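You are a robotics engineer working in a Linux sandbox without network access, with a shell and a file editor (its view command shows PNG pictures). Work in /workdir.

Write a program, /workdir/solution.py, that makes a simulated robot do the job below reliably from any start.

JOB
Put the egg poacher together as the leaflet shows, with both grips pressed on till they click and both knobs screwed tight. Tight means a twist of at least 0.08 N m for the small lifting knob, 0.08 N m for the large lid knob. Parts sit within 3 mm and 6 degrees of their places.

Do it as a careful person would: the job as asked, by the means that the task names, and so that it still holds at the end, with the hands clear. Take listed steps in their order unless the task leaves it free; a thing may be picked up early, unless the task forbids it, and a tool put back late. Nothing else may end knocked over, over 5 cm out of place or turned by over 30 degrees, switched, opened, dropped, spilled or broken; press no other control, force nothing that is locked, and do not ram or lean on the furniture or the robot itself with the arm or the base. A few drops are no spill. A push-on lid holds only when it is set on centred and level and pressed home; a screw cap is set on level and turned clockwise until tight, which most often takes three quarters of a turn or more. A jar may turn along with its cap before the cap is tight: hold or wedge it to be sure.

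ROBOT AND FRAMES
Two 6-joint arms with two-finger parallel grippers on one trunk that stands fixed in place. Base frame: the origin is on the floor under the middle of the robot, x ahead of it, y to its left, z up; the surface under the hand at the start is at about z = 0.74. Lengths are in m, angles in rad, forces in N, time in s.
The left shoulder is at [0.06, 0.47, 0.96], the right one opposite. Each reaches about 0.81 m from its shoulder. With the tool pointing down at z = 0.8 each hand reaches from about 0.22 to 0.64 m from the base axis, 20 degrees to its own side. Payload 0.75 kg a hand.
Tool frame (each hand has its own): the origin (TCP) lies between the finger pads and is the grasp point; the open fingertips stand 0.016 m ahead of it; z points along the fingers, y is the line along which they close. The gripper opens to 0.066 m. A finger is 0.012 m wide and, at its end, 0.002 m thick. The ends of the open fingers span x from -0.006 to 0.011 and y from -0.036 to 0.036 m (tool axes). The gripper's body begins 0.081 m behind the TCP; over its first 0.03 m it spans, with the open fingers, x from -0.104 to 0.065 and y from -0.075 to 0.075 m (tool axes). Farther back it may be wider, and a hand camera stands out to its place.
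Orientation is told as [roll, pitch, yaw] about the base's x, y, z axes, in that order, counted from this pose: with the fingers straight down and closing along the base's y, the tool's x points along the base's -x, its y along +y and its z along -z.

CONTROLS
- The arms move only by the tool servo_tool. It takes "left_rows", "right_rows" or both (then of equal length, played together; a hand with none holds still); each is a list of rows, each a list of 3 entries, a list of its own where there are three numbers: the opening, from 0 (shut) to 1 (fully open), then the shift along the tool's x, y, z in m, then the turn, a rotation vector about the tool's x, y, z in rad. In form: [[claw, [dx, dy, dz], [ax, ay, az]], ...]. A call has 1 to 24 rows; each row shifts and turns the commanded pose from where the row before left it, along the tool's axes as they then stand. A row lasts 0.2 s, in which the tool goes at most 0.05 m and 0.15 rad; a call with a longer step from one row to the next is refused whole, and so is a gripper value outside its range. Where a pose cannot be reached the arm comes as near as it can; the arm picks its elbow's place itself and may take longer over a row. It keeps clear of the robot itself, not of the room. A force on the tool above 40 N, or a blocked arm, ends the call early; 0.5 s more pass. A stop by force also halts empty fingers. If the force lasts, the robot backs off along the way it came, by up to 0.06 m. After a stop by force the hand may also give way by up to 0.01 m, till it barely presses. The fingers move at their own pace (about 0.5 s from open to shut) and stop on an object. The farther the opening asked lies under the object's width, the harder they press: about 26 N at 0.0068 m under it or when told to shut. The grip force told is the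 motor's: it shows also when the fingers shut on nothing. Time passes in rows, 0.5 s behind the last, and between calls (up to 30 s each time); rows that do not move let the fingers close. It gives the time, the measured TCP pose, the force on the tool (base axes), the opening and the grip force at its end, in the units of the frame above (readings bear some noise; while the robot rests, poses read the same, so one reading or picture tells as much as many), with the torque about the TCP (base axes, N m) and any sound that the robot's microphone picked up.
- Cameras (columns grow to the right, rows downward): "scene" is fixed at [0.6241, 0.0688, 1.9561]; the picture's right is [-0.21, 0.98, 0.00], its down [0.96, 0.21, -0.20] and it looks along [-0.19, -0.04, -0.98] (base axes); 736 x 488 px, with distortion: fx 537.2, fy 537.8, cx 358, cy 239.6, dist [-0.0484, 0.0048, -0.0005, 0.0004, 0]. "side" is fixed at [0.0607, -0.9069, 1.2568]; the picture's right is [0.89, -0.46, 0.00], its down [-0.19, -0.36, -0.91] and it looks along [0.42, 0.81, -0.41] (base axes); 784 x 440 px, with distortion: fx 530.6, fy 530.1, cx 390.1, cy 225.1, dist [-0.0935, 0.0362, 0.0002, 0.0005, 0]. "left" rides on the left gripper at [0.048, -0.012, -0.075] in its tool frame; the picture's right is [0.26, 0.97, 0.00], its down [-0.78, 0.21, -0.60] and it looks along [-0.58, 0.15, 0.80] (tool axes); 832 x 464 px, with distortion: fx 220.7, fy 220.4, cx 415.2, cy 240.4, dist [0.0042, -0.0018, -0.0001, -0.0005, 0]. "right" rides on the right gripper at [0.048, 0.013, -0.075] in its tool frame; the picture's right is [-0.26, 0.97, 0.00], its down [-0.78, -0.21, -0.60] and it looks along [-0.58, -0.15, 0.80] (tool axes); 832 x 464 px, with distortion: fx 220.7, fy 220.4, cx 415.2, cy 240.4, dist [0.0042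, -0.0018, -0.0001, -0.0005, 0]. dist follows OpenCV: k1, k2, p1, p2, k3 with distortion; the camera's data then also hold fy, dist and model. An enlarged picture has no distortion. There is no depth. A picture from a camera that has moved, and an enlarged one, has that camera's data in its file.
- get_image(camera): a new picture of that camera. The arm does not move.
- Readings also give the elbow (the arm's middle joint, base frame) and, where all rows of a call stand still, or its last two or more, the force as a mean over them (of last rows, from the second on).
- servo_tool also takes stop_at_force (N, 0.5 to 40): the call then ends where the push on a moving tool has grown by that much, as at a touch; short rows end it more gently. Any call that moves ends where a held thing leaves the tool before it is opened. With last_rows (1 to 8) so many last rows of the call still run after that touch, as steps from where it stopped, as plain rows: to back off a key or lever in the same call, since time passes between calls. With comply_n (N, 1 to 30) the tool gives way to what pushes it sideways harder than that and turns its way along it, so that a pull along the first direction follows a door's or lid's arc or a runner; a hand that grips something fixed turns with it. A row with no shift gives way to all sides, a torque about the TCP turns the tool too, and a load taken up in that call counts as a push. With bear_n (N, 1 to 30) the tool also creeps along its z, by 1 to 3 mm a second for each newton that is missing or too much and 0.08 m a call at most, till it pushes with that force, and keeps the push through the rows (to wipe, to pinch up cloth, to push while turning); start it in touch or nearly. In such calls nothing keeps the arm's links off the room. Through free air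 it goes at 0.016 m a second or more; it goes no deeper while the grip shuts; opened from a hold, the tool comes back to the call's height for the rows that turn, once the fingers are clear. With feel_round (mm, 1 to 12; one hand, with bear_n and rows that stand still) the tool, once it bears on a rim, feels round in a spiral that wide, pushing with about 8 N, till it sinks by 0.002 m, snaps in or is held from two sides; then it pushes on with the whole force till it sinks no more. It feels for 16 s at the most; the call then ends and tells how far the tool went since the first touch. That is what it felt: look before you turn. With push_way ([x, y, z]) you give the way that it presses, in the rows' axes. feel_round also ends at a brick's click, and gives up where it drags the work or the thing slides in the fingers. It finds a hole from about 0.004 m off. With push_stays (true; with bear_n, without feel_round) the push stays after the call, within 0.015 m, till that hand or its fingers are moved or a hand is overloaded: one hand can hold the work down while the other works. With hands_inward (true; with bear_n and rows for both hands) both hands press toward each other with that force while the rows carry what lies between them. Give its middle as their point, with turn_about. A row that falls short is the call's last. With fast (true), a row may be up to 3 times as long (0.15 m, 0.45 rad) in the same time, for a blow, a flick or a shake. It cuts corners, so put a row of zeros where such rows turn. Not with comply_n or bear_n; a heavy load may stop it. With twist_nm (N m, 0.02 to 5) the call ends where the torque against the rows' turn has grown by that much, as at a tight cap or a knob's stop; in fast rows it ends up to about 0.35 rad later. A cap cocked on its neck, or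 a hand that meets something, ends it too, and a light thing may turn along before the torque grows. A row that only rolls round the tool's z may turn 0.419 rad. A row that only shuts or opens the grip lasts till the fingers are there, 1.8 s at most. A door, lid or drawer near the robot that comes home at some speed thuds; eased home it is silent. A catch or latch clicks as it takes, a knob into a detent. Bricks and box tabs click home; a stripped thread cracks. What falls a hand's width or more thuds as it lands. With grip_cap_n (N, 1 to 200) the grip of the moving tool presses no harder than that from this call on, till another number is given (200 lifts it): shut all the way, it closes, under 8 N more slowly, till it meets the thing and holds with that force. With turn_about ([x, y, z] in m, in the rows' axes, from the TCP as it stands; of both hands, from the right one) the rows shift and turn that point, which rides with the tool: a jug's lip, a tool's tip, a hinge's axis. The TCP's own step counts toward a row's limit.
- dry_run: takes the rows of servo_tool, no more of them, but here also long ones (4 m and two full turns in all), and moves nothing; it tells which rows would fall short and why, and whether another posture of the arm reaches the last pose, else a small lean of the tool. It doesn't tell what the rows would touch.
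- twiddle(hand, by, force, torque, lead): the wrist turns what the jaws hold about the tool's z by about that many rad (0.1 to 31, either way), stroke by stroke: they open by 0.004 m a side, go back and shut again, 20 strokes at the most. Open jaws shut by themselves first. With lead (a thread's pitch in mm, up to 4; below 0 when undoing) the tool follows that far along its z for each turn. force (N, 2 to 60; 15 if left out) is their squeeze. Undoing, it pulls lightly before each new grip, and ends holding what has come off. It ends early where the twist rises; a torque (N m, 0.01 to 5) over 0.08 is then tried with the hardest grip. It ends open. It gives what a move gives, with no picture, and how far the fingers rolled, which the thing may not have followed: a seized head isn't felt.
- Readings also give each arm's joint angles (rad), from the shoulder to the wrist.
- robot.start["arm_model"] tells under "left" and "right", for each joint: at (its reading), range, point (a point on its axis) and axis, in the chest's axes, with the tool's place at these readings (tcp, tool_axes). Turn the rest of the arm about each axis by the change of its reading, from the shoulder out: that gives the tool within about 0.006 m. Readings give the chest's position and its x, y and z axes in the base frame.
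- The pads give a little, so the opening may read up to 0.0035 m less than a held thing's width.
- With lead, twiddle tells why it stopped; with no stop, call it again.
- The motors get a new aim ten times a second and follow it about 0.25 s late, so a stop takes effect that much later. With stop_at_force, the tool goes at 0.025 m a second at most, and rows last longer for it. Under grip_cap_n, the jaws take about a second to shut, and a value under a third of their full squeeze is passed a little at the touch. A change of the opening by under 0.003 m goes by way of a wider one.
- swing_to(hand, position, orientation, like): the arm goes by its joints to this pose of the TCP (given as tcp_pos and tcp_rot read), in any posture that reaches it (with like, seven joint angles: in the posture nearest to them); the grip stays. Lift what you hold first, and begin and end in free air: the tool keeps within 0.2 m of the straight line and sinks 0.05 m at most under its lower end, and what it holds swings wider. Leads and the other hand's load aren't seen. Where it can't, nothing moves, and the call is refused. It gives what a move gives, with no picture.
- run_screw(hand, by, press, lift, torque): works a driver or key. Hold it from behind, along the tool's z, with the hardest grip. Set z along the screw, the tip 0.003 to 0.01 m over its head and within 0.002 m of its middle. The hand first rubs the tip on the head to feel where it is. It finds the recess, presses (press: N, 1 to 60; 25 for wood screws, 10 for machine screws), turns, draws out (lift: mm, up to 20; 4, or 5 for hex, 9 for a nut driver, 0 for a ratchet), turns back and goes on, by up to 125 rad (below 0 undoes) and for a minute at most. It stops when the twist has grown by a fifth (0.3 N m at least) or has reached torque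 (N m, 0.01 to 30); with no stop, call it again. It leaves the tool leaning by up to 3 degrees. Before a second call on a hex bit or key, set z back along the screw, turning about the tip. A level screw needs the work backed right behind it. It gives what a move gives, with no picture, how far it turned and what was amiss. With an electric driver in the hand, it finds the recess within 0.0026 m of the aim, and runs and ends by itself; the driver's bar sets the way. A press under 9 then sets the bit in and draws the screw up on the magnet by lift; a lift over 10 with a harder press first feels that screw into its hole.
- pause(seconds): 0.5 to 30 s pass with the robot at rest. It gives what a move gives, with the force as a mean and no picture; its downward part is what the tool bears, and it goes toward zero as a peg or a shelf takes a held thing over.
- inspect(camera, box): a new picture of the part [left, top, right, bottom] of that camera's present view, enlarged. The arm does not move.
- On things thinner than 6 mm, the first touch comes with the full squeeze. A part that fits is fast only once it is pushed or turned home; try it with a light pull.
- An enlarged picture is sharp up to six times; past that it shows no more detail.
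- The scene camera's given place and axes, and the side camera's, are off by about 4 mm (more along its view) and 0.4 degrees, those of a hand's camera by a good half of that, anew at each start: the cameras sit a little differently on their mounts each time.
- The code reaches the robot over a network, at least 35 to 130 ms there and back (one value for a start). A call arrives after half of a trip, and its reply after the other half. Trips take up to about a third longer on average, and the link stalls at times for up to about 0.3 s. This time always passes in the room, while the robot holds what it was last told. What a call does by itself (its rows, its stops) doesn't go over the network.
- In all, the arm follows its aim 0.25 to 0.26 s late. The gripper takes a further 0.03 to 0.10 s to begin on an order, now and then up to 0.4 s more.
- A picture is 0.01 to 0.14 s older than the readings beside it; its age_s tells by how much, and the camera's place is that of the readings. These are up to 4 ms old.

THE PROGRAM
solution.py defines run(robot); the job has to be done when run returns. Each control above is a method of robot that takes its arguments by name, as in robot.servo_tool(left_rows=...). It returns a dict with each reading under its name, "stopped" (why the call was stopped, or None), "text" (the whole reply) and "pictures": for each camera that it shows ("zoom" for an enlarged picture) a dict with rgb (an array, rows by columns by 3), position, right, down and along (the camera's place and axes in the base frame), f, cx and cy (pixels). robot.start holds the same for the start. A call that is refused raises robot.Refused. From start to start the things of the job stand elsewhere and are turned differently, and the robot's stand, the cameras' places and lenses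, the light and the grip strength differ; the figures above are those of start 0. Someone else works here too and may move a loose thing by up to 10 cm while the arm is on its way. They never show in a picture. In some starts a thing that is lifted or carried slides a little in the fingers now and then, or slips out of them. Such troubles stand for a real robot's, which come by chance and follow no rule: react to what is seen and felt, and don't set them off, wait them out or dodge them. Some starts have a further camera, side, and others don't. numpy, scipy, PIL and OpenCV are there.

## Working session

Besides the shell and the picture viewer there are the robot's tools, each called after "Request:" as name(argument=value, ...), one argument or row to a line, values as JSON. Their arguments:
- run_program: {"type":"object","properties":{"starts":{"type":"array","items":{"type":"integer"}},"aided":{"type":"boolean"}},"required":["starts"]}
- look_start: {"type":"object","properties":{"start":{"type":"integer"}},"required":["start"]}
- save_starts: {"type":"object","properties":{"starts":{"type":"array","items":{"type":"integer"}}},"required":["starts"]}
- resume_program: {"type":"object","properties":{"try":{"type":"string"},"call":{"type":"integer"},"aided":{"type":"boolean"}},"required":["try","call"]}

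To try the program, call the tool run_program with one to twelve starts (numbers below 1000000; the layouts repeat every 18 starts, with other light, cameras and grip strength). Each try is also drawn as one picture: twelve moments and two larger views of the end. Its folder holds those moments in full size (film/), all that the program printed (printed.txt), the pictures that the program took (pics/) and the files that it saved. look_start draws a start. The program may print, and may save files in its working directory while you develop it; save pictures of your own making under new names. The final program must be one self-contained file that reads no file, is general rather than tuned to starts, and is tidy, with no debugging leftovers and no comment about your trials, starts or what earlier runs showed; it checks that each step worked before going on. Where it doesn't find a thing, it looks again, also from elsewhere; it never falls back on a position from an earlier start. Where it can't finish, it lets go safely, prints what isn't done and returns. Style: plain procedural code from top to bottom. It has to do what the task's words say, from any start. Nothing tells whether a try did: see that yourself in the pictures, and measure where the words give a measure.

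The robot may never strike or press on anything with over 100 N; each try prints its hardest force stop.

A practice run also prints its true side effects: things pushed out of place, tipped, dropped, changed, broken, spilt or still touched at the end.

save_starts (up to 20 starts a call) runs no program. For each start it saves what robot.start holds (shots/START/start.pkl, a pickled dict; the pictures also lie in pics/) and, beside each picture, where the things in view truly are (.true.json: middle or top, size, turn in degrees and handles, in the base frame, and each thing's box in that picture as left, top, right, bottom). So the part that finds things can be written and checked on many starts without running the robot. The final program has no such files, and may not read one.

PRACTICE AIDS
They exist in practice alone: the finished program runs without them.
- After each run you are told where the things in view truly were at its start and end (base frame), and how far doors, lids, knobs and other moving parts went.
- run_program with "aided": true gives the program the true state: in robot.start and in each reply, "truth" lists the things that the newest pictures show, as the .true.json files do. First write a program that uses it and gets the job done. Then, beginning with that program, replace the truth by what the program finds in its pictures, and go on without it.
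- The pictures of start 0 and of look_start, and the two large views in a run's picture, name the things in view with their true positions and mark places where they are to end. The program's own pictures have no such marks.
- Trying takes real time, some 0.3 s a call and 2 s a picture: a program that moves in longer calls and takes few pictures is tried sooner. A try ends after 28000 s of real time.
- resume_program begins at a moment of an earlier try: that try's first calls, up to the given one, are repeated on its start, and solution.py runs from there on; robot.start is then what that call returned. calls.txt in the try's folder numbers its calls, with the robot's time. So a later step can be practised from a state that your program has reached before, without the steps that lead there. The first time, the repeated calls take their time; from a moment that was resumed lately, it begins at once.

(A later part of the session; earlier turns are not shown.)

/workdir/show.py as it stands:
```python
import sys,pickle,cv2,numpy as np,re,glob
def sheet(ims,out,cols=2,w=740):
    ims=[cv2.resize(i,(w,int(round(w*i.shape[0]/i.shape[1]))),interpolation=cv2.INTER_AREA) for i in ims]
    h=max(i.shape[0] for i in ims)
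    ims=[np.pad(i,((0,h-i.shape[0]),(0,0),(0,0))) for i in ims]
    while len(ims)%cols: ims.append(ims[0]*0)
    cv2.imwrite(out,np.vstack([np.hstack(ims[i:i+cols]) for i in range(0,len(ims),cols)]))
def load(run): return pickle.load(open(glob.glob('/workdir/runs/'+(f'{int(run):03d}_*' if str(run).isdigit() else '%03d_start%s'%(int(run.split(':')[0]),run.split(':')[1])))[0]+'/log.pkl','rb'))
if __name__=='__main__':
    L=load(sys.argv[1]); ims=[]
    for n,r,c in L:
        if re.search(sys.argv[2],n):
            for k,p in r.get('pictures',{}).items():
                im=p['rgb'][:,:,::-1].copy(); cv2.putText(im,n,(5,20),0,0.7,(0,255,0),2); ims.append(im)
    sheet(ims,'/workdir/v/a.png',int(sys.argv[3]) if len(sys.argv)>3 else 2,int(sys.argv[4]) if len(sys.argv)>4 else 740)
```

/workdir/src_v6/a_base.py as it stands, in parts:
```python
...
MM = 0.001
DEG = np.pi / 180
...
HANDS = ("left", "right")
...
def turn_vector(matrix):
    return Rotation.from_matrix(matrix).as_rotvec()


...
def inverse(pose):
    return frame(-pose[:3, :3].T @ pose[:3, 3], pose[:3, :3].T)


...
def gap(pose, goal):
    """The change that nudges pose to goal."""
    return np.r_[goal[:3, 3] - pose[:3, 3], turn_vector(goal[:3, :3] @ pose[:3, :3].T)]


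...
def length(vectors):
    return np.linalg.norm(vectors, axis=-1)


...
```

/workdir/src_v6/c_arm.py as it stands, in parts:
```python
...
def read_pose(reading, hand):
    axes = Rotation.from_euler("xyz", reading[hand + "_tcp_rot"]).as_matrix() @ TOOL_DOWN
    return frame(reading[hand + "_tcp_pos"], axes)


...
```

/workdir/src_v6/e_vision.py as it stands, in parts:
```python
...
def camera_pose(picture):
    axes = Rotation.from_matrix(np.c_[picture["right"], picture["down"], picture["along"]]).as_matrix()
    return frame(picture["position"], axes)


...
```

View /workdir/v/a.png

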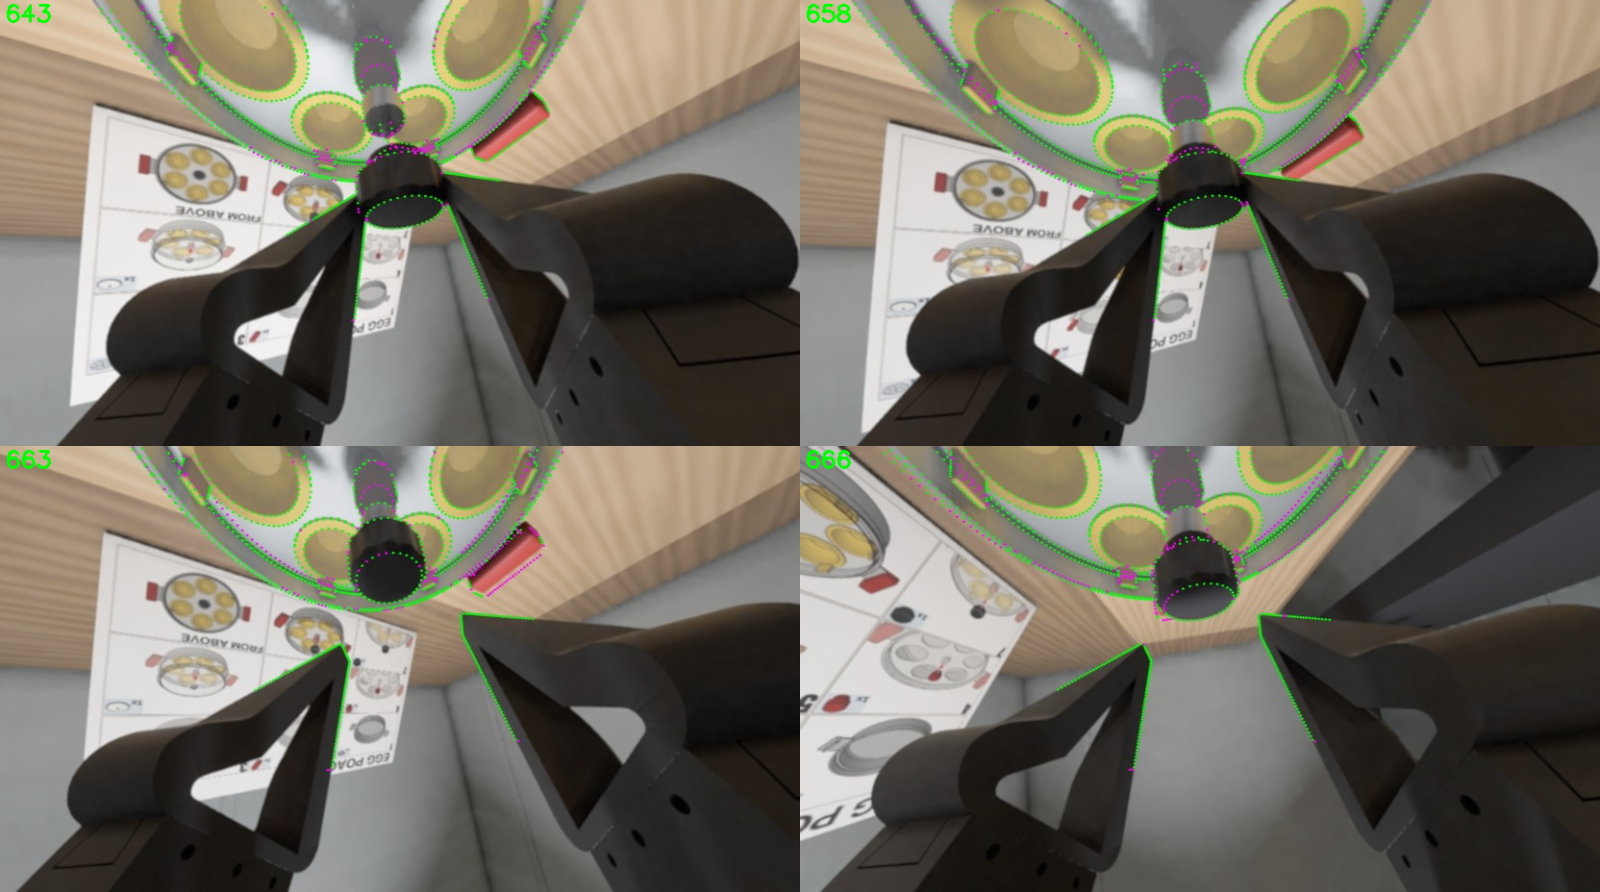

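```bash
cd /workdir && cat > cm.py <<'EOF'
import sys
exec(open('/workdir/dev.py').read())
import pickle,glob
for d in sorted(glob.glob('/workdir/runs/%s'%sys.argv[1])):
    f=open(d+'/rec.pkl','rb'); i=-1; out=[]; N=0
    while True:
        try: n,kw,r=pickle.load(f)
        except Exception: break
        i+=1
        if i==0: mount={h:inverse(read_pose(r,h))@camera_pose(r['pictures'][h]) for h in HANDS}
        if n in('start','servo_tool'): last=r; lastkw=kw
        elif kw.get('camera') in HANDS:
            h=kw['camera']; p=list(r['pictures'].values())[0]; g=gap(read_pose(last,h),camera_pose(p)@inverse(mount[h])); N+=1
            if N==1 and d.endswith('start1'): print(list(r),{k:v for k,v in p.items() if k!='rgb'})
            if length(g[:3])>0.6*MM: out.append('%d:%.1f'%(i,length(g[:3])/MM))
    print(d[14:],N,' '.join(out))
EOF
python3 cm.py '02[12]_start*'
```

```text
021_start17 183 20:0.8 22:1.2 54:0.6 55:0.7 56:0.7 71:0.6 74:1.2 75:1.2 87:0.8 90:0.7 91:1.0 92:1.1 95:0.6 96:0.6 98:0.9 99:1.0 101:0.9 102:0.9 112:0.6 113:0.6 172:0.6 192:0.9 198:0.8 202:0.8 206:0.9 210:0.8 215:0.8 219:0.9 223:1.2 227:0.8 231:0.9 235:1.2 245:0.7 250:1.0 254:1.0 258:0.9 266:1.1 270:0.7 275:0.9 279:2.3 312:1.1 315:0.8 328:0.6 332:0.8 334:0.6 335:0.8 346:1.3 349:1.2 359:1.2 363:1.2 373:0.7 425:0.6 426:0.7 435:0.8 464:0.9 465:0.9 467:0.7 468:0.8 472:0.7 474:0.9 501:0.6 502:0.7 504:0.8 505:0.8 511:0.9 513:0.7 537:0.7 538:0.8 545:0.7 547:0.9 549:0.9 574:0.7 575:0.7 577:0.7 578:0.8 582:0.7 586:0.7 610:0.7 611:0.7 613:0.9 614:1.2 623:0.7 625:0.7 627:0.6 652:0.6 653:0.6 655:0.9 656:1.0 660:0.7 662:0.7 725:0.7 765:1.3 767:0.7
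021_start19 171 20:1.1 22:1.9 29:1.3 32:0.8 33:0.8 34:0.7 37:2.1 38:2.2 39:2.2 41:1.5 42:1.5 44:1.9 45:1.8 50:1.7 53:2.7 56:3.0 57:3.0 64:2.5 67:0.6 68:0.8 69:0.9 72:1.3 73:1.3 74:1.3 77:1.0 78:1.2 80:1.0 81:0.9 86:1.2 116:1.5 119:1.6 125:1.6 129:1.0 132:1.2 143:1.1 151:1.0 155:1.2 157:0.9 158:0.8 160:0.7 161:0.9 167:0.9 170:1.1 173:0.9 174:0.8 181:0.7 182:0.7 186:1.2 189:1.1 195:1.2 199:1.2 203:1.4 207:1.4 211:1.4 215:1.3 219:1.5 223:1.2 227:1.4 231:1.3 235:1.5 239:1.3 243:1.2 247:1.5 251:1.2 255:1.3 259:1.5 263:1.4 267:1.1 271:0.8 277:1.2 281:1.0 294:1.0 304:1.0 307:1.8 309:1.1 310:1.0 312:0.8 313:0.8 318:0.9 321:0.8 332:0.8 336:1.1 338:0.7 339:0.7 346:0.7 349:0.9 352:1.2 360:1.0 364:1.0 367:1.6 368:1.7 370:2.0 371:1.9 376:1.7 379:1.6 382:1.3 390:1.7 394:1.6 414:0.9 415:1.1 425:0.8 432:0.7 439:1.4 440:1.6 442:1.9 443:1.7 447:1.3 450:1.7 453:1.5 459:1.9 463:1.6 467:1.2 476:1.3 481:1.0 484:1.4 487:0.6 488:0.8 490:0.6 491:0.6 499:0.8 515:0.8 522:1.0 525:0.9 534:1.0 537:0.8 548:1.5 551:0.8 552:0.8 554:0.9 555:0.8 559:0.8 562:1.2 565:1.1 566:1.2 573:0.9 574:0.9 578:2.1 581:1.5 587:1.7 592:1.3 596:1.7 601:1.6 605:1.5 609:1.6 613:1.3 617:1.4 621:1.4 625:1.5
021_start20 199 20:0.7 22:1.3 36:0.8 37:0.8 38:0.8 51:0.8 54:0.7 55:0.8 62:1.0 63:1.0 76:1.0 81:0.6 84:1.7 85:1.7 86:1.8 91:1.2 92:1.3 116:0.7 119:1.7 120:1.7 121:1.8 135:2.1 138:1.9 139:1.9 146:1.8 147:1.8 161:1.9 165:1.4 168:1.4 173:1.4 176:0.9 179:0.8 189:1.0 193:0.8 195:1.8 196:2.0 198:1.7 199:1.7 204:1.9 207:1.2 210:0.8 211:0.8 221:0.9 222:1.0 230:1.1 231:1.1 235:1.4 238:1.1 244:0.7 269:0.7 285:1.0 293:0.6 297:0.6 301:0.6 309:0.6 313:0.7 317:0.6 329:0.6 333:0.6 355:1.3 361:1.4 364:1.2 366:1.7 367:1.7 369:1.6 370:1.7 375:1.4 418:0.7 419:0.7 422:0.7 429:0.9 432:1.3 444:1.1 448:1.4 461:1.3 464:1.6 472:1.3 476:1.2 525:0.6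 542:0.6 558:0.9 562:0.7 571:1.3 576:1.5 579:1.3 582:0.6 583:0.6 593:1.0 596:1.0 607:1.3 611:1.0 615:0.7 618:0.7 663:1.9 664:2.0 666:1.7 667:1.7 673:1.8 679:1.0 680:1.0 690:1.1 691:1.2 701:1.4 702:1.4 708:1.3 709:1.3 713:1.0 730:0.8 742:0.7 750:0.7 758:0.6
021_start22 179 20:0.7 22:1.6 29:0.9 32:0.7 33:0.7 34:0.7 36:0.6 37:0.7 38:0.7 50:0.7 54:1.8 57:1.7 58:1.7 69:1.9 70:1.9 79:1.9 87:0.6 88:0.7 89:1.1 93:0.6 96:0.6 109:0.7 112:1.1 113:1.1 120:1.1 121:1.1 129:0.7 130:0.7 136:0.9 137:0.9 147:0.8 148:0.7 157:1.0 161:1.2 169:0.8 189:0.6 191:0.8 192:0.7 196:0.6 220:1.9 224:1.1 230:0.7 234:0.6 238:0.9 242:0.9 246:1.2 250:1.0 254:0.7 258:0.6 262:0.9 266:0.9 270:1.1 274:0.9 279:0.7 283:0.8 287:0.8 293:1.0 297:1.1 307:0.7 378:0.7 381:0.8 387:0.7 406:1.5 409:1.5 416:1.3 420:1.5 456:1.0 486:0.8 498:0.8 500:0.7 515:0.9 516:1.1 518:0.9 519:1.0 527:1.1 530:1.1 540:1.1 544:0.9 548:0.6 557:1.0 581:0.7 584:0.6 585:0.7 588:0.7 606:0.7 607:0.6 622:1.0 629:0.7 633:0.9 637:0.8 641:0.8 645:1.0 649:1.0 653:0.7 657:0.9 661:0.9
021_start25 195 20:0.9 22:2.0 29:0.9 32:0.7 33:0.6 37:1.9 38:2.0 39:2.0 42:0.9 43:0.9 45:1.1 46:1.1 75:2.0 76:2.2 77:2.2 80:1.2 81:1.2 83:1.2 84:1.0 88:0.9 91:2.0 94:2.3 95:2.3 107:1.8 108:1.8 118:2.0 125:0.9 126:1.0 127:1.0 140:1.1 143:1.1 144:1.2 154:1.0 155:1.0 163:0.7 164:0.7 174:0.8 178:0.9 181:0.7 187:0.6 206:0.9 212:0.6 221:1.1 240:0.7 252:0.7 266:0.6 294:0.8 310:0.7 326:0.6 331:0.6 343:1.3 348:0.7 351:1.0 364:1.0 367:0.8 373:0.8 377:0.7 380:1.3 381:1.3 383:1.5 384:1.5 388:1.6 391:0.7 407:0.7 416:1.3 417:1.5 446:0.7 447:0.8 449:0.7 450:0.7 459:1.6 462:1.6 471:1.6 475:1.3 478:1.3 479:1.9 490:1.2 493:1.2 505:0.9 509:0.9 545:0.7 555:0.9 562:1.0 578:0.8 581:0.7 582:0.8 584:1.0 585:1.0 589:1.0 612:1.5 615:0.9 623:0.7 666:0.7 669:0.8 670:0.8 681:0.7 684:0.9 690:1.0 698:0.7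 702:0.7 730:0.7
021_start26 170 18:0.6 22:1.9 27:0.9 32:1.3 33:1.7 34:1.7 36:0.9 37:0.9 38:0.8 51:0.9 54:1.2 55:1.2 62:0.9 65:0.8 66:0.8 67:0.9 70:1.5 71:1.5 72:1.5 75:1.6 76:1.6 78:1.5 79:1.6 84:1.4 99:1.0 103:2.6 106:2.2 113:2.2 117:1.6 120:1.9 126:1.7 130:1.9 133:1.1 151:1.5 152:1.5 154:1.6 155:1.6 160:1.7 163:1.1 166:1.2 167:1.1 173:1.4 174:1.4 178:1.3 181:0.9 187:1.0 191:0.6 199:0.6 204:1.0 209:0.9 213:1.0 217:0.8 221:0.8 225:0.9 229:0.9 233:1.1 237:1.1 241:1.0 246:0.7 250:1.3 255:1.0 260:1.0 273:1.3 278:1.6 281:1.7 284:0.6 300:0.8 301:0.7 303:0.7 304:0.8 308:1.1 311:0.7 314:1.3 330:0.7 334:0.9 336:0.6 339:0.7 340:0.7 367:0.6 382:1.1 384:0.6 395:1.5 398:1.4 404:1.1 408:1.5 412:0.6 424:1.8 427:0.6 446:1.0 447:0.9 450:0.6 454:0.7 457:1.7 460:0.7 476:0.8 484:0.7 493:1.5 500:1.5 503:1.6 509:0.6 510:0.6 515:0.6 518:0.6 538:1.0 541:0.9 547:0.7 551:0.9 567:1.0 597:1.0 605:1.0 612:0.9 613:0.9 615:1.1 616:1.2 620:0.9 623:1.3 626:1.1 627:1.0 634:1.4 635:1.4 639:1.7 642:0.6 648:1.4 652:0.9 656:0.9 660:0.7 665:1.2 674:0.9 678:1.1 683:1.2
021_start27 194 22:2.1 29:1.2 37:1.1 38:1.1 39:1.2 42:0.6 43:0.6 45:1.0 46:1.0 55:1.1 58:1.2 61:1.2 62:1.3 69:1.3 87:2.1 89:2.2 90:2.2 114:1.9 115:1.9 116:2.0 134:2.3 137:2.4 138:2.4 150:2.7 151:2.7 158:2.3 159:2.3 171:2.5 172:2.4 181:2.4 185:1.3 188:1.4 194:1.0 197:0.8 200:1.1 210:0.7 217:0.9 221:0.8 223:0.8 224:0.7 226:0.9 227:0.7 233:0.8 236:0.8 246:0.9 247:0.9 251:0.9 254:1.4 260:1.2 264:1.2 268:1.1 272:1.1 276:1.2 280:1.2 284:1.4 288:1.7 292:0.8 296:1.1 300:1.1 304:1.2 308:1.3 313:1.3 317:1.0 321:0.9 325:1.3 329:1.2 333:1.1 338:1.1 342:1.5 343:1.6 345:1.4 346:1.4 352:1.6 358:0.6 381:0.8 384:2.1 385:2.1 387:2.4 403:2.3 404:2.3 406:2.4 407:2.4 412:2.0 415:2.3 418:2.5 428:2.6 432:2.3 447:1.5 450:2.2 463:1.8 467:1.6 515:0.9 518:1.1 531:0.9 535:0.8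 537:1.0 538:1.0 540:1.2 541:1.5 551:0.7 554:2.2 566:1.0 570:0.7 574:0.9 583:1.0 588:0.7 591:1.1 594:0.9 595:0.9 597:1.1 598:1.1 605:0.8 608:0.7 611:1.0 622:0.8 626:0.7 629:0.8 632:0.7 638:1.1 642:0.9 645:0.8 662:1.0 665:1.0 666:0.9 668:0.7 669:0.8 676:0.8 679:0.9 682:0.9 683:0.9 689:0.8 690:0.8 694:1.4 697:1.1 703:1.3 707:1.0 711:1.0 715:1.5 719:1.4 723:1.1 727:0.9 731:1.0 735:0.9 739:1.0 743:1.0
021_start29 172 18:0.6 20:0.6 22:1.2 29:0.9 32:0.9 33:0.8 34:0.8 37:1.5 38:1.5 39:1.5 41:0.9 42:0.9 44:0.8 45:0.9 50:0.7 54:1.5 57:1.4 58:1.4 65:1.5 69:0.7 70:0.7 74:0.7 75:0.7 77:1.2 78:1.2 80:0.6 85:0.7 89:0.9 92:0.9 93:1.0 104:1.2 105:1.2 115:0.6 130:0.6 133:0.9 139:0.9 158:0.7 163:0.7 164:0.6 200:0.7 210:0.7 214:0.7 226:0.7 230:0.7 234:0.7 238:0.7 242:1.2 250:0.9 254:0.8 258:0.8 266:0.8 270:0.7 274:0.9 290:0.6 301:0.8 302:1.1 309:0.9 312:0.7 319:0.8 323:1.0 325:0.6 326:0.7 356:1.3 357:1.3 359:1.5 360:1.2 364:1.4 368:1.0 371:1.2 378:0.9 382:1.1 385:1.0 386:1.0 388:0.9 389:1.0 393:0.7 396:0.8 399:1.3 405:0.7 416:0.9 423:0.7 426:0.6 441:0.7 445:0.8 448:2.3 464:0.9 490:0.7 497:0.8 509:0.8 527:1.9 530:0.8 533:0.6 543:0.7 546:1.4 547:1.7 563:1.7 567:1.0 573:0.9 577:1.0 581:1.3 585:1.0 590:0.8 594:1.0 598:0.9 602:0.9 606:0.8 610:0.8 616:0.8
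021_start31 181 20:0.9 22:2.3 29:1.1 33:0.7 34:0.8 36:0.9 37:0.9 46:0.7 50:2.5 53:2.6 54:2.6 67:2.6 75:1.4 76:1.4 77:1.4 80:0.7 81:0.7 83:0.7 84:0.6 89:0.7 92:1.3 95:1.2 96:1.2 108:1.1 112:0.7 115:0.9 120:0.8 124:0.8 127:0.8 136:0.9 138:0.7 139:0.7 153:0.6 154:0.7 161:0.7 162:0.7 166:0.9 169:0.7 175:1.1 183:0.9 187:1.0 191:1.0 195:1.3 203:0.8 207:0.9 215:0.9 219:1.0 223:0.8 231:0.6 235:0.7 239:0.9 243:0.7 247:0.8 251:0.6 256:0.8 260:0.8 278:0.9 283:0.6 292:2.3 295:2.2 307:2.3 311:2.3 328:0.7 341:1.1 352:0.7 355:3.7 358:1.8 364:1.8 368:1.6 371:0.6 372:0.6 387:1.2 390:0.8 402:1.1 406:1.2 408:1.1 409:1.1 411:1.0 412:1.0 416:1.1 445:0.7 453:0.7 459:1.0 462:1.3 465:1.1 466:1.0 468:0.9 469:0.9 475:1.0 480:1.1 500:0.8 501:0.9 506:0.7 532:0.8 535:0.7 556:0.8 559:0.9 562:0.7 581:0.9 583:1.0 584:1.0 586:0.8 587:0.8 592:1.1 600:0.7 623:0.7 631:0.7 632:0.8 640:0.7 641:0.7 649:1.2 655:0.8 660:0.7 664:0.8 668:0.8 672:0.8 676:0.9 680:1.0 684:1.0 688:0.9 692:0.8 696:0.9
021_start32 172 22:0.9 29:1.0 32:0.9 33:1.1 34:1.1 36:0.7 37:0.9 48:1.2 51:1.1 52:1.1 59:1.4 66:1.2 67:1.3 68:1.3 70:0.9 71:0.9 73:1.3 74:1.2 79:1.3 83:1.3 86:1.5 87:1.6 99:1.7 100:1.7 112:1.4 116:0.7 127:0.8 130:1.0 140:0.7 144:1.0 146:0.6 147:0.6 157:1.0 160:1.1 161:1.1 169:0.7 170:0.7 174:0.9 177:0.6 200:0.7 228:0.8 232:0.6 250:0.9 259:0.6 297:1.3 305:0.8 308:0.8 313:1.1 314:1.6 341:0.8 351:0.6 354:0.9 357:1.1 372:1.0 376:1.1 379:1.4 380:2.2 382:1.6 383:1.6 387:1.3 393:0.7 404:0.8 418:1.0 421:1.1 430:1.1 434:1.7 437:0.7 438:0.7 451:0.7 481:1.3 486:0.9 489:1.4 501:0.6 528:0.7 564:0.7 565:0.9 567:0.7 568:0.8 572:0.8 575:0.9 578:0.9 579:0.8 589:1.0 590:1.0 594:1.0 607:0.8 615:0.6 619:0.7 628:0.6 636:0.6 640:0.6 644:1.2
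021_start33 197 20:0.6 22:2.0 25:0.6 29:0.8 32:0.7 33:0.7 34:0.8 36:0.9 37:0.9 38:0.8 51:0.7 55:1.4 58:0.9 59:1.0 70:1.4 71:1.5 79:1.1 80:1.1 89:1.4 97:1.9 98:2.0 99:2.0 104:0.6 105:0.6 113:2.9 115:3.1 116:3.2 140:2.1 141:2.2 142:2.3 145:0.9 146:1.0 161:2.6 164:2.4 165:2.4 172:2.6 176:1.2 179:1.5 184:1.8 188:1.5 191:1.3 197:1.5 201:1.3 203:1.5 204:1.6 206:1.4 207:1.5 212:1.5 215:1.5 218:1.4 219:1.3 225:1.3 226:1.3 230:2.1 233:0.8 239:0.7 243:0.8 251:0.8 255:0.7 263:0.6 267:0.7 271:0.8 275:0.7 279:0.7 287:0.8 291:1.2 295:0.7 299:1.1 303:1.0 307:0.8 311:0.9 315:1.1 319:0.7 323:0.6 327:0.8 331:0.9 336:0.7 348:1.6 358:1.3 361:1.7 374:1.0 377:1.1 389:1.0 393:1.2 398:0.6 399:0.7 403:0.7 406:1.7 409:1.7 418:1.7 422:2.0 424:0.8 425:0.8 427:1.0 428:1.1 435:0.9 439:2.7 442:2.5 452:2.7 456:2.3 459:1.0 460:1.1 474:0.6 476:0.7 477:0.7 481:0.9 484:0.7 487:0.8 494:0.7 498:0.8 501:1.1 502:1.1 504:1.1 505:1.1 509:1.0 513:1.4 516:1.1 530:1.0 534:1.1 538:0.7 547:1.7 553:1.6 561:1.8 566:1.1 569:1.5 572:0.9 573:0.8 575:0.6 576:0.6 583:0.9 600:0.6 619:0.9 624:0.6 628:0.7 631:1.3 644:0.8 648:0.8 651:1.4 652:1.5 654:1.2 655:1.3 660:1.2 663:1.3 666:1.2 667:1.1 674:1.2 675:1.2 679:1.3 682:0.8 688:1.1 692:1.0 696:0.9 700:0.8 704:1.1 708:0.9 712:0.9 716:0.8 730:0.8 735:0.8
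021_start34 170 20:1.0 22:2.3 29:1.2 32:0.6 33:0.8 34:0.8 36:1.0 37:1.0 38:1.0 54:1.5 57:1.4 58:1.4 66:1.6 73:1.9 74:1.9 75:1.9 77:1.7 78:1.7 80:1.9 81:1.9 86:1.7 90:2.1 93:2.3 94:2.3 101:2.5 105:1.1 108:0.9 114:0.7 117:1.7 120:1.3 130:1.5 136:1.3 140:1.2 142:2.2 143:2.2 145:2.1 146:2.3 150:2.1 153:1.1 156:1.5 157:1.5 164:1.5 165:1.6 169:1.2 172:1.0 178:1.0 183:1.0 187:0.8 191:0.8 195:0.8 200:0.7 204:0.7 209:0.6 217:1.0 225:0.7 233:1.0 237:0.6 241:0.8 245:0.8 249:1.0 256:1.0 260:0.6 265:0.8 269:1.5 277:2.0 285:2.0 288:1.8 290:1.0 291:1.2 293:0.9 294:0.9 300:0.7 303:2.5 306:2.7 318:2.5 322:2.5 328:0.6 329:0.7 336:1.0 339:1.2 348:1.4 352:1.0 365:0.7 368:1.4 371:1.6 382:2.0 386:1.9 393:0.7 401:1.4 404:1.8 410:1.4 414:1.3 430:1.5 431:1.7 433:0.7 434:0.8 444:0.7 450:0.7 462:0.6 470:1.0 480:1.8 485:2.3 488:2.0 491:0.8 492:0.9 495:0.7 506:0.6 520:1.1 523:0.7 535:1.2 546:0.8 552:0.8 553:1.3 555:0.9 556:1.0 562:0.7 568:1.8 569:2.7 584:0.8 590:0.7 595:0.8 599:1.4 603:0.8 608:0.9 612:1.4 617:1.1 621:1.0 625:0.8 629:0.9 633:1.0
022_start0 219 20:0.6 22:1.3 29:0.8 36:1.5 37:1.4 38:1.5 73:1.2 74:1.1 75:1.0 82:1.1 83:1.1 85:1.3 86:1.3 92:1.1 95:2.1 97:2.1 98:2.1 124:1.3 125:1.3 126:1.3 132:0.7 133:0.6 143:0.6 147:1.7 150:1.8 151:1.8 158:1.7 170:0.8 171:1.5 182:0.9 185:1.0 186:1.0 194:0.9 198:1.2 201:1.0 208:1.2 211:1.2 214:1.0 223:1.0 227:1.1 232:0.6 240:1.1 243:1.2 244:1.1 252:1.2 253:1.3 262:1.2 263:1.3 269:1.4 270:1.4 274:1.7 277:0.7 300:0.6 340:0.7 357:0.8 370:1.0 380:1.4 383:1.5 385:1.1 386:1.2 403:1.2 404:1.2 406:1.1 407:1.1 411:1.1 415:0.8 418:0.7 433:0.6 437:1.1 450:0.8 463:1.0 473:0.7 494:0.7 495:0.7 502:1.3 505:1.3 517:0.8 521:0.9 566:0.9 576:0.8 580:0.7 593:1.3 601:1.2 609:1.1 616:1.0 619:1.0 634:1.0 637:0.9 643:1.1 647:0.7 686:0.7 693:0.7 727:0.9 728:0.9 729:1.0 730:1.2 731:1.2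 732:1.3 733:1.3 734:2.3 737:0.8 806:1.1 807:1.3 808:1.3 809:1.4 810:1.5 811:1.6 812:1.7 813:2.2 814:2.2 815:2.4 816:2.5 817:2.5 818:2.5 819:2.6 827:0.6 828:0.7 829:1.0
['stopped', 'text', 'taken', 'pictures'] {'position': array([0.27, 0.21, 1.14]), 'right': array([-0.25,  0.97, -0.01]), 'down': array([0.78, 0.21, 0.59]), 'along': array([ 0.57,  0.14, -0.81]), 'f': 220.7, 'cx': 415.2, 'cy': 240.4, 'fy': 220.4, 'dist': array([ 0., -0., -0., -0.,  0.]), 'model': 'radial', 'age_s': 0.05}
022_start1 185 22:1.5 29:1.3 32:0.8 33:1.9 34:1.9 36:2.2 37:2.3 38:2.3 40:1.0 41:1.6 43:1.1 44:1.1 50:1.0 53:2.0 56:2.1 57:2.2 70:2.4 78:1.0 79:0.9 80:0.8 83:0.9 84:0.9 86:1.2 87:1.2 92:0.9 121:0.7 125:2.3 128:1.1 135:1.1 139:1.1 141:1.2 142:1.2 144:1.1 145:1.1 152:0.8 174:0.8 175:0.7 177:0.7 178:0.8 183:1.0 186:1.3 189:0.9 190:0.8 195:1.3 196:1.3 200:1.3 203:0.6 222:0.7 226:0.7 254:0.9 258:0.7 268:1.0 276:0.6 280:0.6 305:1.6 310:1.5 313:1.3 335:0.7 336:1.0 344:0.6 347:0.8 374:0.8 377:0.7 391:0.9 395:0.8 397:2.0 398:2.0 400:2.0 401:2.0 408:1.7 412:1.3 415:1.4 423:1.1 427:1.3 441:1.0 507:0.9 521:0.7 536:0.9 600:0.6 609:0.9 663:3.0 666:0.8 672:1.6 676:0.9 680:1.0 684:1.3 688:1.0 692:0.9 696:0.7 701:0.9 705:0.9 709:0.9 714:0.9 731:1.0 736:1.4 739:1.1
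022_start10 86 20:0.9 22:2.2 29:1.6 33:0.7 34:0.8 36:1.5 37:1.5 38:1.4 40:0.7 41:0.8 73:0.7 74:0.7 75:0.9 78:1.3 79:1.3 80:1.2 82:1.2 83:1.2 85:1.2 86:1.1 92:1.4 94:1.1 96:1.3 97:1.3 123:1.5 124:2.0 125:2.0 128:1.3 129:1.3 130:1.2 132:1.4 160:1.4 161:1.4 162:1.4 183:0.7 184:0.9 185:1.1 188:1.4 189:1.4 190:1.4 216:1.1 217:1.1 218:1.0 240:0.7 241:0.7 244:1.1 245:1.1 246:1.1 269:0.6 272:1.2 273:1.2 274:1.2 295:0.6 296:0.8 297:0.9 300:1.2 301:1.1 302:1.1 325:0.7 328:1.4 329:1.4 330:1.3 351:0.7 352:0.8 353:1.0 356:1.4 357:1.4 358:1.3
022_start12 71 22:1.3 27:0.7 29:0.6 36:0.7 37:0.7 38:0.8 40:0.8 41:0.9 44:0.7 81:0.8 82:0.9 83:0.9 109:0.9 110:0.8 111:0.8 137:0.7 138:0.7 139:0.8 165:0.9 166:0.8 167:0.8 189:0.8 190:0.9 193:0.8 194:0.8 195:0.8 221:1.0 222:1.0 223:0.9 244:0.7 245:0.7 246:0.8 251:0.7 277:0.9 278:0.8 279:0.9 305:0.6 306:0.6 307:0.7
022_start14 241 22:1.5 29:0.7 32:0.8 33:0.9 34:2.7 36:1.6 37:1.6 38:1.6 40:1.4 41:1.4 43:1.9 44:1.9 48:1.3 73:1.3 74:1.4 75:1.4 78:1.4 79:1.4 80:1.4 82:0.7 83:0.8 85:1.3 86:1.3 95:0.9 98:2.0 100:1.9 101:2.0 130:1.3 131:1.3 132:1.4 135:1.5 136:1.4 138:1.5 139:1.5 146:1.5 148:1.1 150:1.0 151:1.0 179:1.8 180:1.8 181:1.8 221:1.4 222:1.4 223:1.4 227:0.6 242:1.9 245:1.6 246:1.6 256:1.8 257:1.7 267:2.0 270:0.9 271:0.9 272:0.9 286:0.9 289:0.9 290:0.9 298:0.8 302:0.8 305:1.1 310:0.6 313:0.7 316:1.0 324:0.8 328:0.7 330:1.0 331:1.0 340:0.8 343:0.9 346:1.1 347:1.2 352:1.1 353:1.1 360:1.5 367:1.0 371:1.1 375:0.7 384:0.9 388:0.9 392:0.7 396:1.6 400:1.0 404:0.9 408:1.1 412:0.8 416:0.7 420:1.0 424:0.8 429:0.9 433:0.9 437:0.8 441:1.0 445:0.9 449:1.3 453:1.0 457:0.9 461:0.9 465:0.9 471:0.9 475:0.8 485:0.9 488:0.9 504:0.7 508:0.7 511:2.2 512:2.2 514:2.0 515:2.0 519:2.2 525:0.6 538:0.9 571:1.1 572:1.6 574:1.2 575:1.3 580:1.4 583:1.7 586:1.6 592:1.3 596:1.4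 611:0.8 614:1.0 624:1.2 628:0.7 666:0.7 670:0.6 681:1.5 686:0.9 689:1.0 714:0.7 718:0.6 732:0.7 741:0.7 745:0.8 748:1.1 749:1.2 751:1.1 752:1.4 757:1.1 791:0.7 792:0.8 793:0.9 794:1.0 795:1.2 796:1.2 797:2.0 798:2.1 799:2.2 800:2.2 801:2.4 802:2.4 803:2.6 813:1.5 816:1.0 830:0.8 860:0.7 861:0.8 862:0.9 863:1.0 864:1.0 865:1.1 866:1.8
022_start2 40 22:1.4 29:0.9 36:0.8 37:0.8 38:0.7 49:0.9 74:0.8 75:1.2 76:1.3 79:0.8 80:0.7 81:0.8 83:0.6 84:0.7 86:0.8 87:1.0 100:0.9 101:0.9 212:0.8 239:0.7 265:1.6 292:0.9 317:1.4 345:0.9 373:0.9
022_start3 104 18:0.6 20:1.0 22:1.9 29:0.6 32:0.8 33:0.8 34:0.8 39:0.6 40:1.1 59:0.6 70:0.6 78:0.6 81:0.7 82:0.9 93:0.8 94:0.7 103:0.7 107:1.3 110:1.4 115:1.1 118:0.9 121:1.0 133:1.1 139:0.9 143:0.7 148:0.6 149:0.8 176:0.9 177:0.9 180:0.7 186:0.8 189:0.6 192:1.1 193:1.0 199:0.9 200:0.9 205:0.9 206:0.9 210:0.7 213:0.8 219:1.8 223:1.1 229:1.1 234:1.0 238:1.1 243:0.8 247:1.2 251:1.4 255:1.1 259:1.0 264:0.9 269:1.2 273:1.1 277:1.0 281:1.0 285:1.0 289:1.0 294:1.0 298:0.9 307:1.2 314:1.3 317:1.3 327:0.8 330:0.8 333:0.7 345:0.8 347:0.6 348:0.6 358:0.8 361:0.7 374:0.8 378:1.0
022_start4 206 20:0.8 22:1.9 29:1.2 32:1.2 33:1.2 34:1.3 36:1.0 37:0.9 38:0.9 40:0.6 41:0.7 43:1.0 44:0.9 48:1.0 72:0.8 73:0.8 74:0.9 76:0.9 77:0.8 78:0.8 81:1.9 82:2.1 84:2.0 85:2.0 91:1.5 105:0.7 108:0.9 109:0.8 110:0.7 113:1.0 114:0.9 115:0.8 118:1.3 119:1.1 121:1.1 122:0.9 129:1.0 132:1.1 135:0.9 136:0.8 143:1.2 147:1.2 150:1.4 155:1.4 158:1.1 161:1.0 168:1.2 172:1.5 175:1.2 176:1.1 178:0.9 179:0.8 185:1.1 206:1.1 207:0.9 209:1.3 210:1.5 215:1.2 217:1.4 219:1.6 220:1.5 241:1.5 242:1.6 244:1.8 245:1.9 249:1.4 251:2.1 253:1.9 254:1.9 275:1.1 276:1.1 278:1.3 279:1.3 283:1.3 286:1.0 289:1.2 290:1.3 295:1.0 296:1.0 300:1.1 309:0.8 313:0.7 317:0.7 321:0.8 325:0.7 337:0.7 341:0.7 357:0.7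 361:0.9 373:0.6 376:0.8 377:1.1 384:0.8 387:0.7 394:0.7 398:1.2 400:0.7 401:0.9 403:0.6 404:0.7 412:2.3 415:2.3 421:2.3 425:1.9 428:0.9 429:0.9 436:0.6 439:0.8 442:0.8 453:0.8 457:0.8 472:0.7 494:1.0 497:1.2 498:1.2 500:0.7 501:0.6 505:0.9 508:0.7 511:0.9 522:1.0 526:1.1 539:1.6 545:1.2 548:1.4 564:0.7 582:0.7 586:0.7 624:1.0 627:0.9 648:0.6 656:0.8 672:0.6 688:1.0 691:0.7 706:0.7 710:0.6 713:0.6 716:0.7 717:0.7 725:0.9 728:1.0 731:1.1 732:1.0 740:1.3 741:1.3 745:1.2 755:0.7 764:0.7 768:0.6 772:0.7 776:0.8 789:1.2
022_start5 188 20:0.7 22:1.7 27:0.7 29:1.1 32:0.8 33:0.8 34:0.8 37:1.5 38:1.5 39:1.4 43:1.2 50:1.2 64:0.6 83:2.2 84:2.2 85:2.3 87:1.7 88:1.8 90:1.7 91:1.6 96:1.6 114:0.8 117:0.6 123:0.9 146:1.0 149:0.9 156:0.8 159:0.8 162:0.8 167:1.2 171:1.0 174:0.7 177:0.6 184:0.8 187:0.8 188:0.8 207:0.8 220:0.9 225:0.8 229:0.8 237:0.6 241:1.0 245:0.7 253:0.7 257:0.6 261:0.8 265:0.9 269:1.0 273:0.6 277:0.6 281:0.7 289:0.6 297:0.7 305:0.9 309:0.7 318:0.6 322:0.8 331:0.9 336:1.1 339:1.1 341:0.8 342:0.8 344:0.6 364:0.8 365:0.8 370:0.9 376:0.7 389:0.9 393:0.7 395:1.2 396:1.3 398:1.6 399:1.6 403:1.4 407:0.7 410:0.6 435:0.7 469:0.9 470:0.9 472:1.1 473:1.1 477:1.1 481:1.1 484:0.6 495:1.2 499:1.0 502:1.0 503:1.0 505:1.1 506:1.1 510:0.8 516:0.6 532:1.6 533:1.7 535:1.4 536:1.4 541:1.4 544:1.2 547:1.5 554:1.3 558:1.3 562:0.7 571:1.3 577:1.3 580:1.1 592:1.1 601:1.3 609:0.9 612:1.3 624:0.6 634:1.4 639:1.2 642:1.2 654:1.0 663:1.5 672:1.1 675:1.2 687:0.7 695:1.3 703:1.1 706:1.1 718:0.8 728:0.7 736:1.5 739:1.2 742:0.7 752:1.3 760:1.4 763:1.2 775:0.7 783:1.2 787:1.3 790:1.5 802:0.9 811:1.3 815:1.3 818:1.8 838:1.6 844:1.2 847:1.2 868:1.3 873:1.4 876:1.3
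022_start6 225 20:0.8 22:1.2 27:1.1 29:1.2 36:1.3 37:1.3 38:1.2 41:1.0 42:1.0 44:1.3 45:1.3 50:1.3 78:1.6 79:1.5 80:1.5 82:1.3 83:1.3 85:1.3 86:1.3 92:1.1 96:0.7 97:0.7 121:0.7 122:0.6 123:0.6 126:1.5 127:1.5 128:1.6 130:0.7 131:0.8 133:0.6 134:0.7 138:0.6 153:0.7 160:1.4 161:1.3 162:1.3 165:1.8 166:1.8 168:1.6 169:1.5 174:1.8 176:0.8 178:0.6 179:0.6 203:1.3 204:1.3 205:1.3 208:1.0 209:1.1 214:0.6 224:1.8 227:1.6 228:1.6 236:1.7 237:1.8 246:1.9 250:1.3 253:1.7 258:1.2 261:1.0 264:1.2 275:0.9 284:0.9 288:0.9 290:0.6 291:0.8 293:0.9 294:1.0 298:0.8 301:1.2 304:1.4 305:1.4 311:1.0 312:1.1 316:1.0 319:0.7 325:0.9 329:1.0 333:1.0 337:0.9 345:0.8 357:0.9 361:0.8 365:0.9 369:0.7 373:1.3 377:0.9 381:1.1 385:0.8 389:1.3 393:0.7 398:0.9 402:1.0 410:1.4 416:1.7 419:1.3 421:1.6 422:1.7 424:2.1 425:2.1 430:1.9 433:0.7 436:0.6 448:0.8 452:0.6 465:0.8 468:0.8 482:0.7 486:0.8 488:0.8 489:0.7 503:0.8 504:0.8 529:1.6 530:1.9 532:1.6 533:1.6 538:1.4 541:1.8 544:1.7 554:1.4 558:1.7 565:0.7 590:0.7 593:1.7 594:1.7 596:1.6 597:1.6 603:1.6 606:1.4 609:1.8 618:1.7 622:1.3 626:0.7 635:1.4 640:1.9 643:1.8 646:1.8 647:1.8 649:1.4 650:1.4 655:1.5 658:0.6 681:0.7 684:1.0 700:0.8 712:0.7 715:1.0 716:1.1 718:1.1 719:1.2 724:1.0 758:0.7 759:0.8 760:0.8 761:1.0 762:1.1 763:1.3 764:1.3 765:1.9 766:1.9 767:2.1 768:2.1 769:2.3 770:2.3 771:2.5 781:1.0 782:1.1 783:1.2 784:1.3 785:1.4 786:1.5 787:1.5
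```

```bash
cd /workdir; cat > cm.py <<'EOF'
import sys
exec(open('/workdir/dev.py').read())
import pickle,glob
np.set_printoptions(precision=2,suppress=True,linewidth=200)
for d in sorted(glob.glob('/workdir/runs/%s'%sys.argv[1])):
    f=open(d+'/rec.pkl','rb'); i=-1; D={h:[] for h in HANDS}
    while True:
        try: n,kw,r=pickle.load(f)
        except Exception: break
        i+=1
        if n in('start','servo_tool'): last=r; li=i
        for h in HANDS:
            if n=='start' or kw.get('camera')==h:
                p=r['pictures'].get(h) or r['pictures']['zoom']; D[h].append((i,li,read_pose(last,h),camera_pose(p)))
    for h in HANDS:
        A=np.concatenate([np.c_[T[:3,:3],np.eye(3)] for _,_,T,C in D[h]]); b=np.concatenate([C[:3,3]-T[:3,3] for _,_,T,C in D[h]])
        x=np.linalg.lstsq(A,b,rcond=None)[0]; res=(b-A@x).reshape(-1,3)/MM
        rv=np.array([turn_vector((T[:3,:3].T@C[:3,:3])@(D[h][0][2][:3,:3].T@D[h][0][3][:3,:3]).T) for _,_,T,C in D[h]])/DEG
        same=[length(res[k]-res[k-1]) for k in range(1,len(res)) if D[h][k][1]==D[h][k-1][1]]
        print(d[14:],h,'tool',x[:3]/MM,'base',x[3:]/MM,'rms',res.std(0),'start',res[0],'rot',rv.mean(0),rv.std(0),'p50/95/max',np.percentile(length(res),[50,95,100]),'same',np.percentile(same,[50,95]))
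EOF
python3 cm.py '022_start1'; python3 cm.py '021_start2[07]'
```

```text
022_start1 left tool [ 47.63 -12.7  -75.  ] base [-0.32  1.14 -0.85] rms [0.22 0.2  0.25] start [-0.05 -0.19  0.19] rot [ 0.   -0.02 -0.04] [0.06 0.07 0.05] p50/95/max [0.29 0.77 1.11] same [0.1  0.77]
022_start1 right tool [ 47.7   12.6  -75.02] base [ 0.65 -0.18  0.19] rms [0.18 0.18 0.31] start [-0.06 -0.07 -0.2 ] rot [-0.    0.01 -0.02] [0.07 0.07 0.05] p50/95/max [0.25 0.49 2.44] same [0.12 0.18]
021_start20 left tool [ 47.7  -12.67 -74.96] base [-0.14  0.94 -0.64] rms [0.2  0.17 0.24] start [ 0.17 -0.13  0.09] rot [ 0.01 -0.08  0.03] [0.06 0.05 0.05] p50/95/max [0.28 0.63 1.03] same [0.1  0.24]
021_start20 right tool [ 47.7   12.55 -75.08] base [ 0.48 -0.23  0.04] rms [0.17 0.15 0.21] start [-0.27 -0.2   0.07] rot [0.02 0.02 0.07] [0.04 0.06 0.05] p50/95/max [0.27 0.46 0.77] same [0.1  0.15]
021_start27 left tool [ 47.71 -12.66 -75.02] base [-1.03 -0.31 -0.75] rms [0.18 0.21 0.32] start [ 0.05  0.12 -0.02] rot [-0.06 -0.06 -0.06] [0.07 0.06 0.06] p50/95/max [0.29 0.68 1.95] same [0.1  0.16]
021_start27 right tool [ 47.7   12.59 -74.81] base [0.15 0.58 0.29] rms [0.17 0.17 0.29] start [-0.13  0.15  0.26] rot [-0.09  0.08 -0.01] [0.06 0.06 0.04] p50/95/max [0.25 0.52 1.6 ] same [0.14 0.32]
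```

```bash
cd /workdir && python3 cm.py '02[01]_start*' | sed -E 's/ +/ /g; s/\[ /[/g' | awk '{gsub(/[][]/,""); print $2,$4,$5,$6}' | python3 -c "
import sys,numpy as np
L=[l.split() for l in sys.stdin]
for h in ('left','right'):
    a=np.array([l[1:] for l in L if l[0]==h],float); print(h,a.mean(0).round(2),a.std(0).round(2),np.ptp(a,axis=0).round(2))"
```

```text
left [ 47.67 -12.62 -75.03] [0.03 0.01 0.02] [0.06 0.01 0.05]
right [ 47.64  12.62 -75.1 ] [0.01 0.03 0.03] [0.03 0.05 0.06]Traceback (most recent call last):
  File "/workdir/cm.py", line 20, in <module>
    print(d[14:],h,'tool',x[:3]/MM,'base',x[3:]/MM,'rms',res.std(0),'start',res[0],'rot',rv.mean(0),rv.std(0),'p50/95/max',np.percentile(length(res),[50,95,100]),'same',np.percentile(same,[50,95]))
                                                                                                                                                                         ~~~~~~~~~~~~~^^^^^^^^^^^^^^
    return _quantile_unchecked(
        a, q, axis, out, overwrite_input, method, keepdims, weights)
    return _ureduce(a,
                    func=_quantile_ureduce_func,
    ...<5 lines>...
                    overwrite_input=overwrite_input,
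                    method=method)
    r = func(a, **kwargs)
    result = _quantile(arr,
                       quantiles=q,
    ...<2 lines>...
                       out=out,
                       weights=wgt)
    slices_having_nans = np.isnan(arr[-1, ...])
                                  ~~~^^^^^^^^^
IndexError: index -1 is out of bounds for axis 0 with size 0
```

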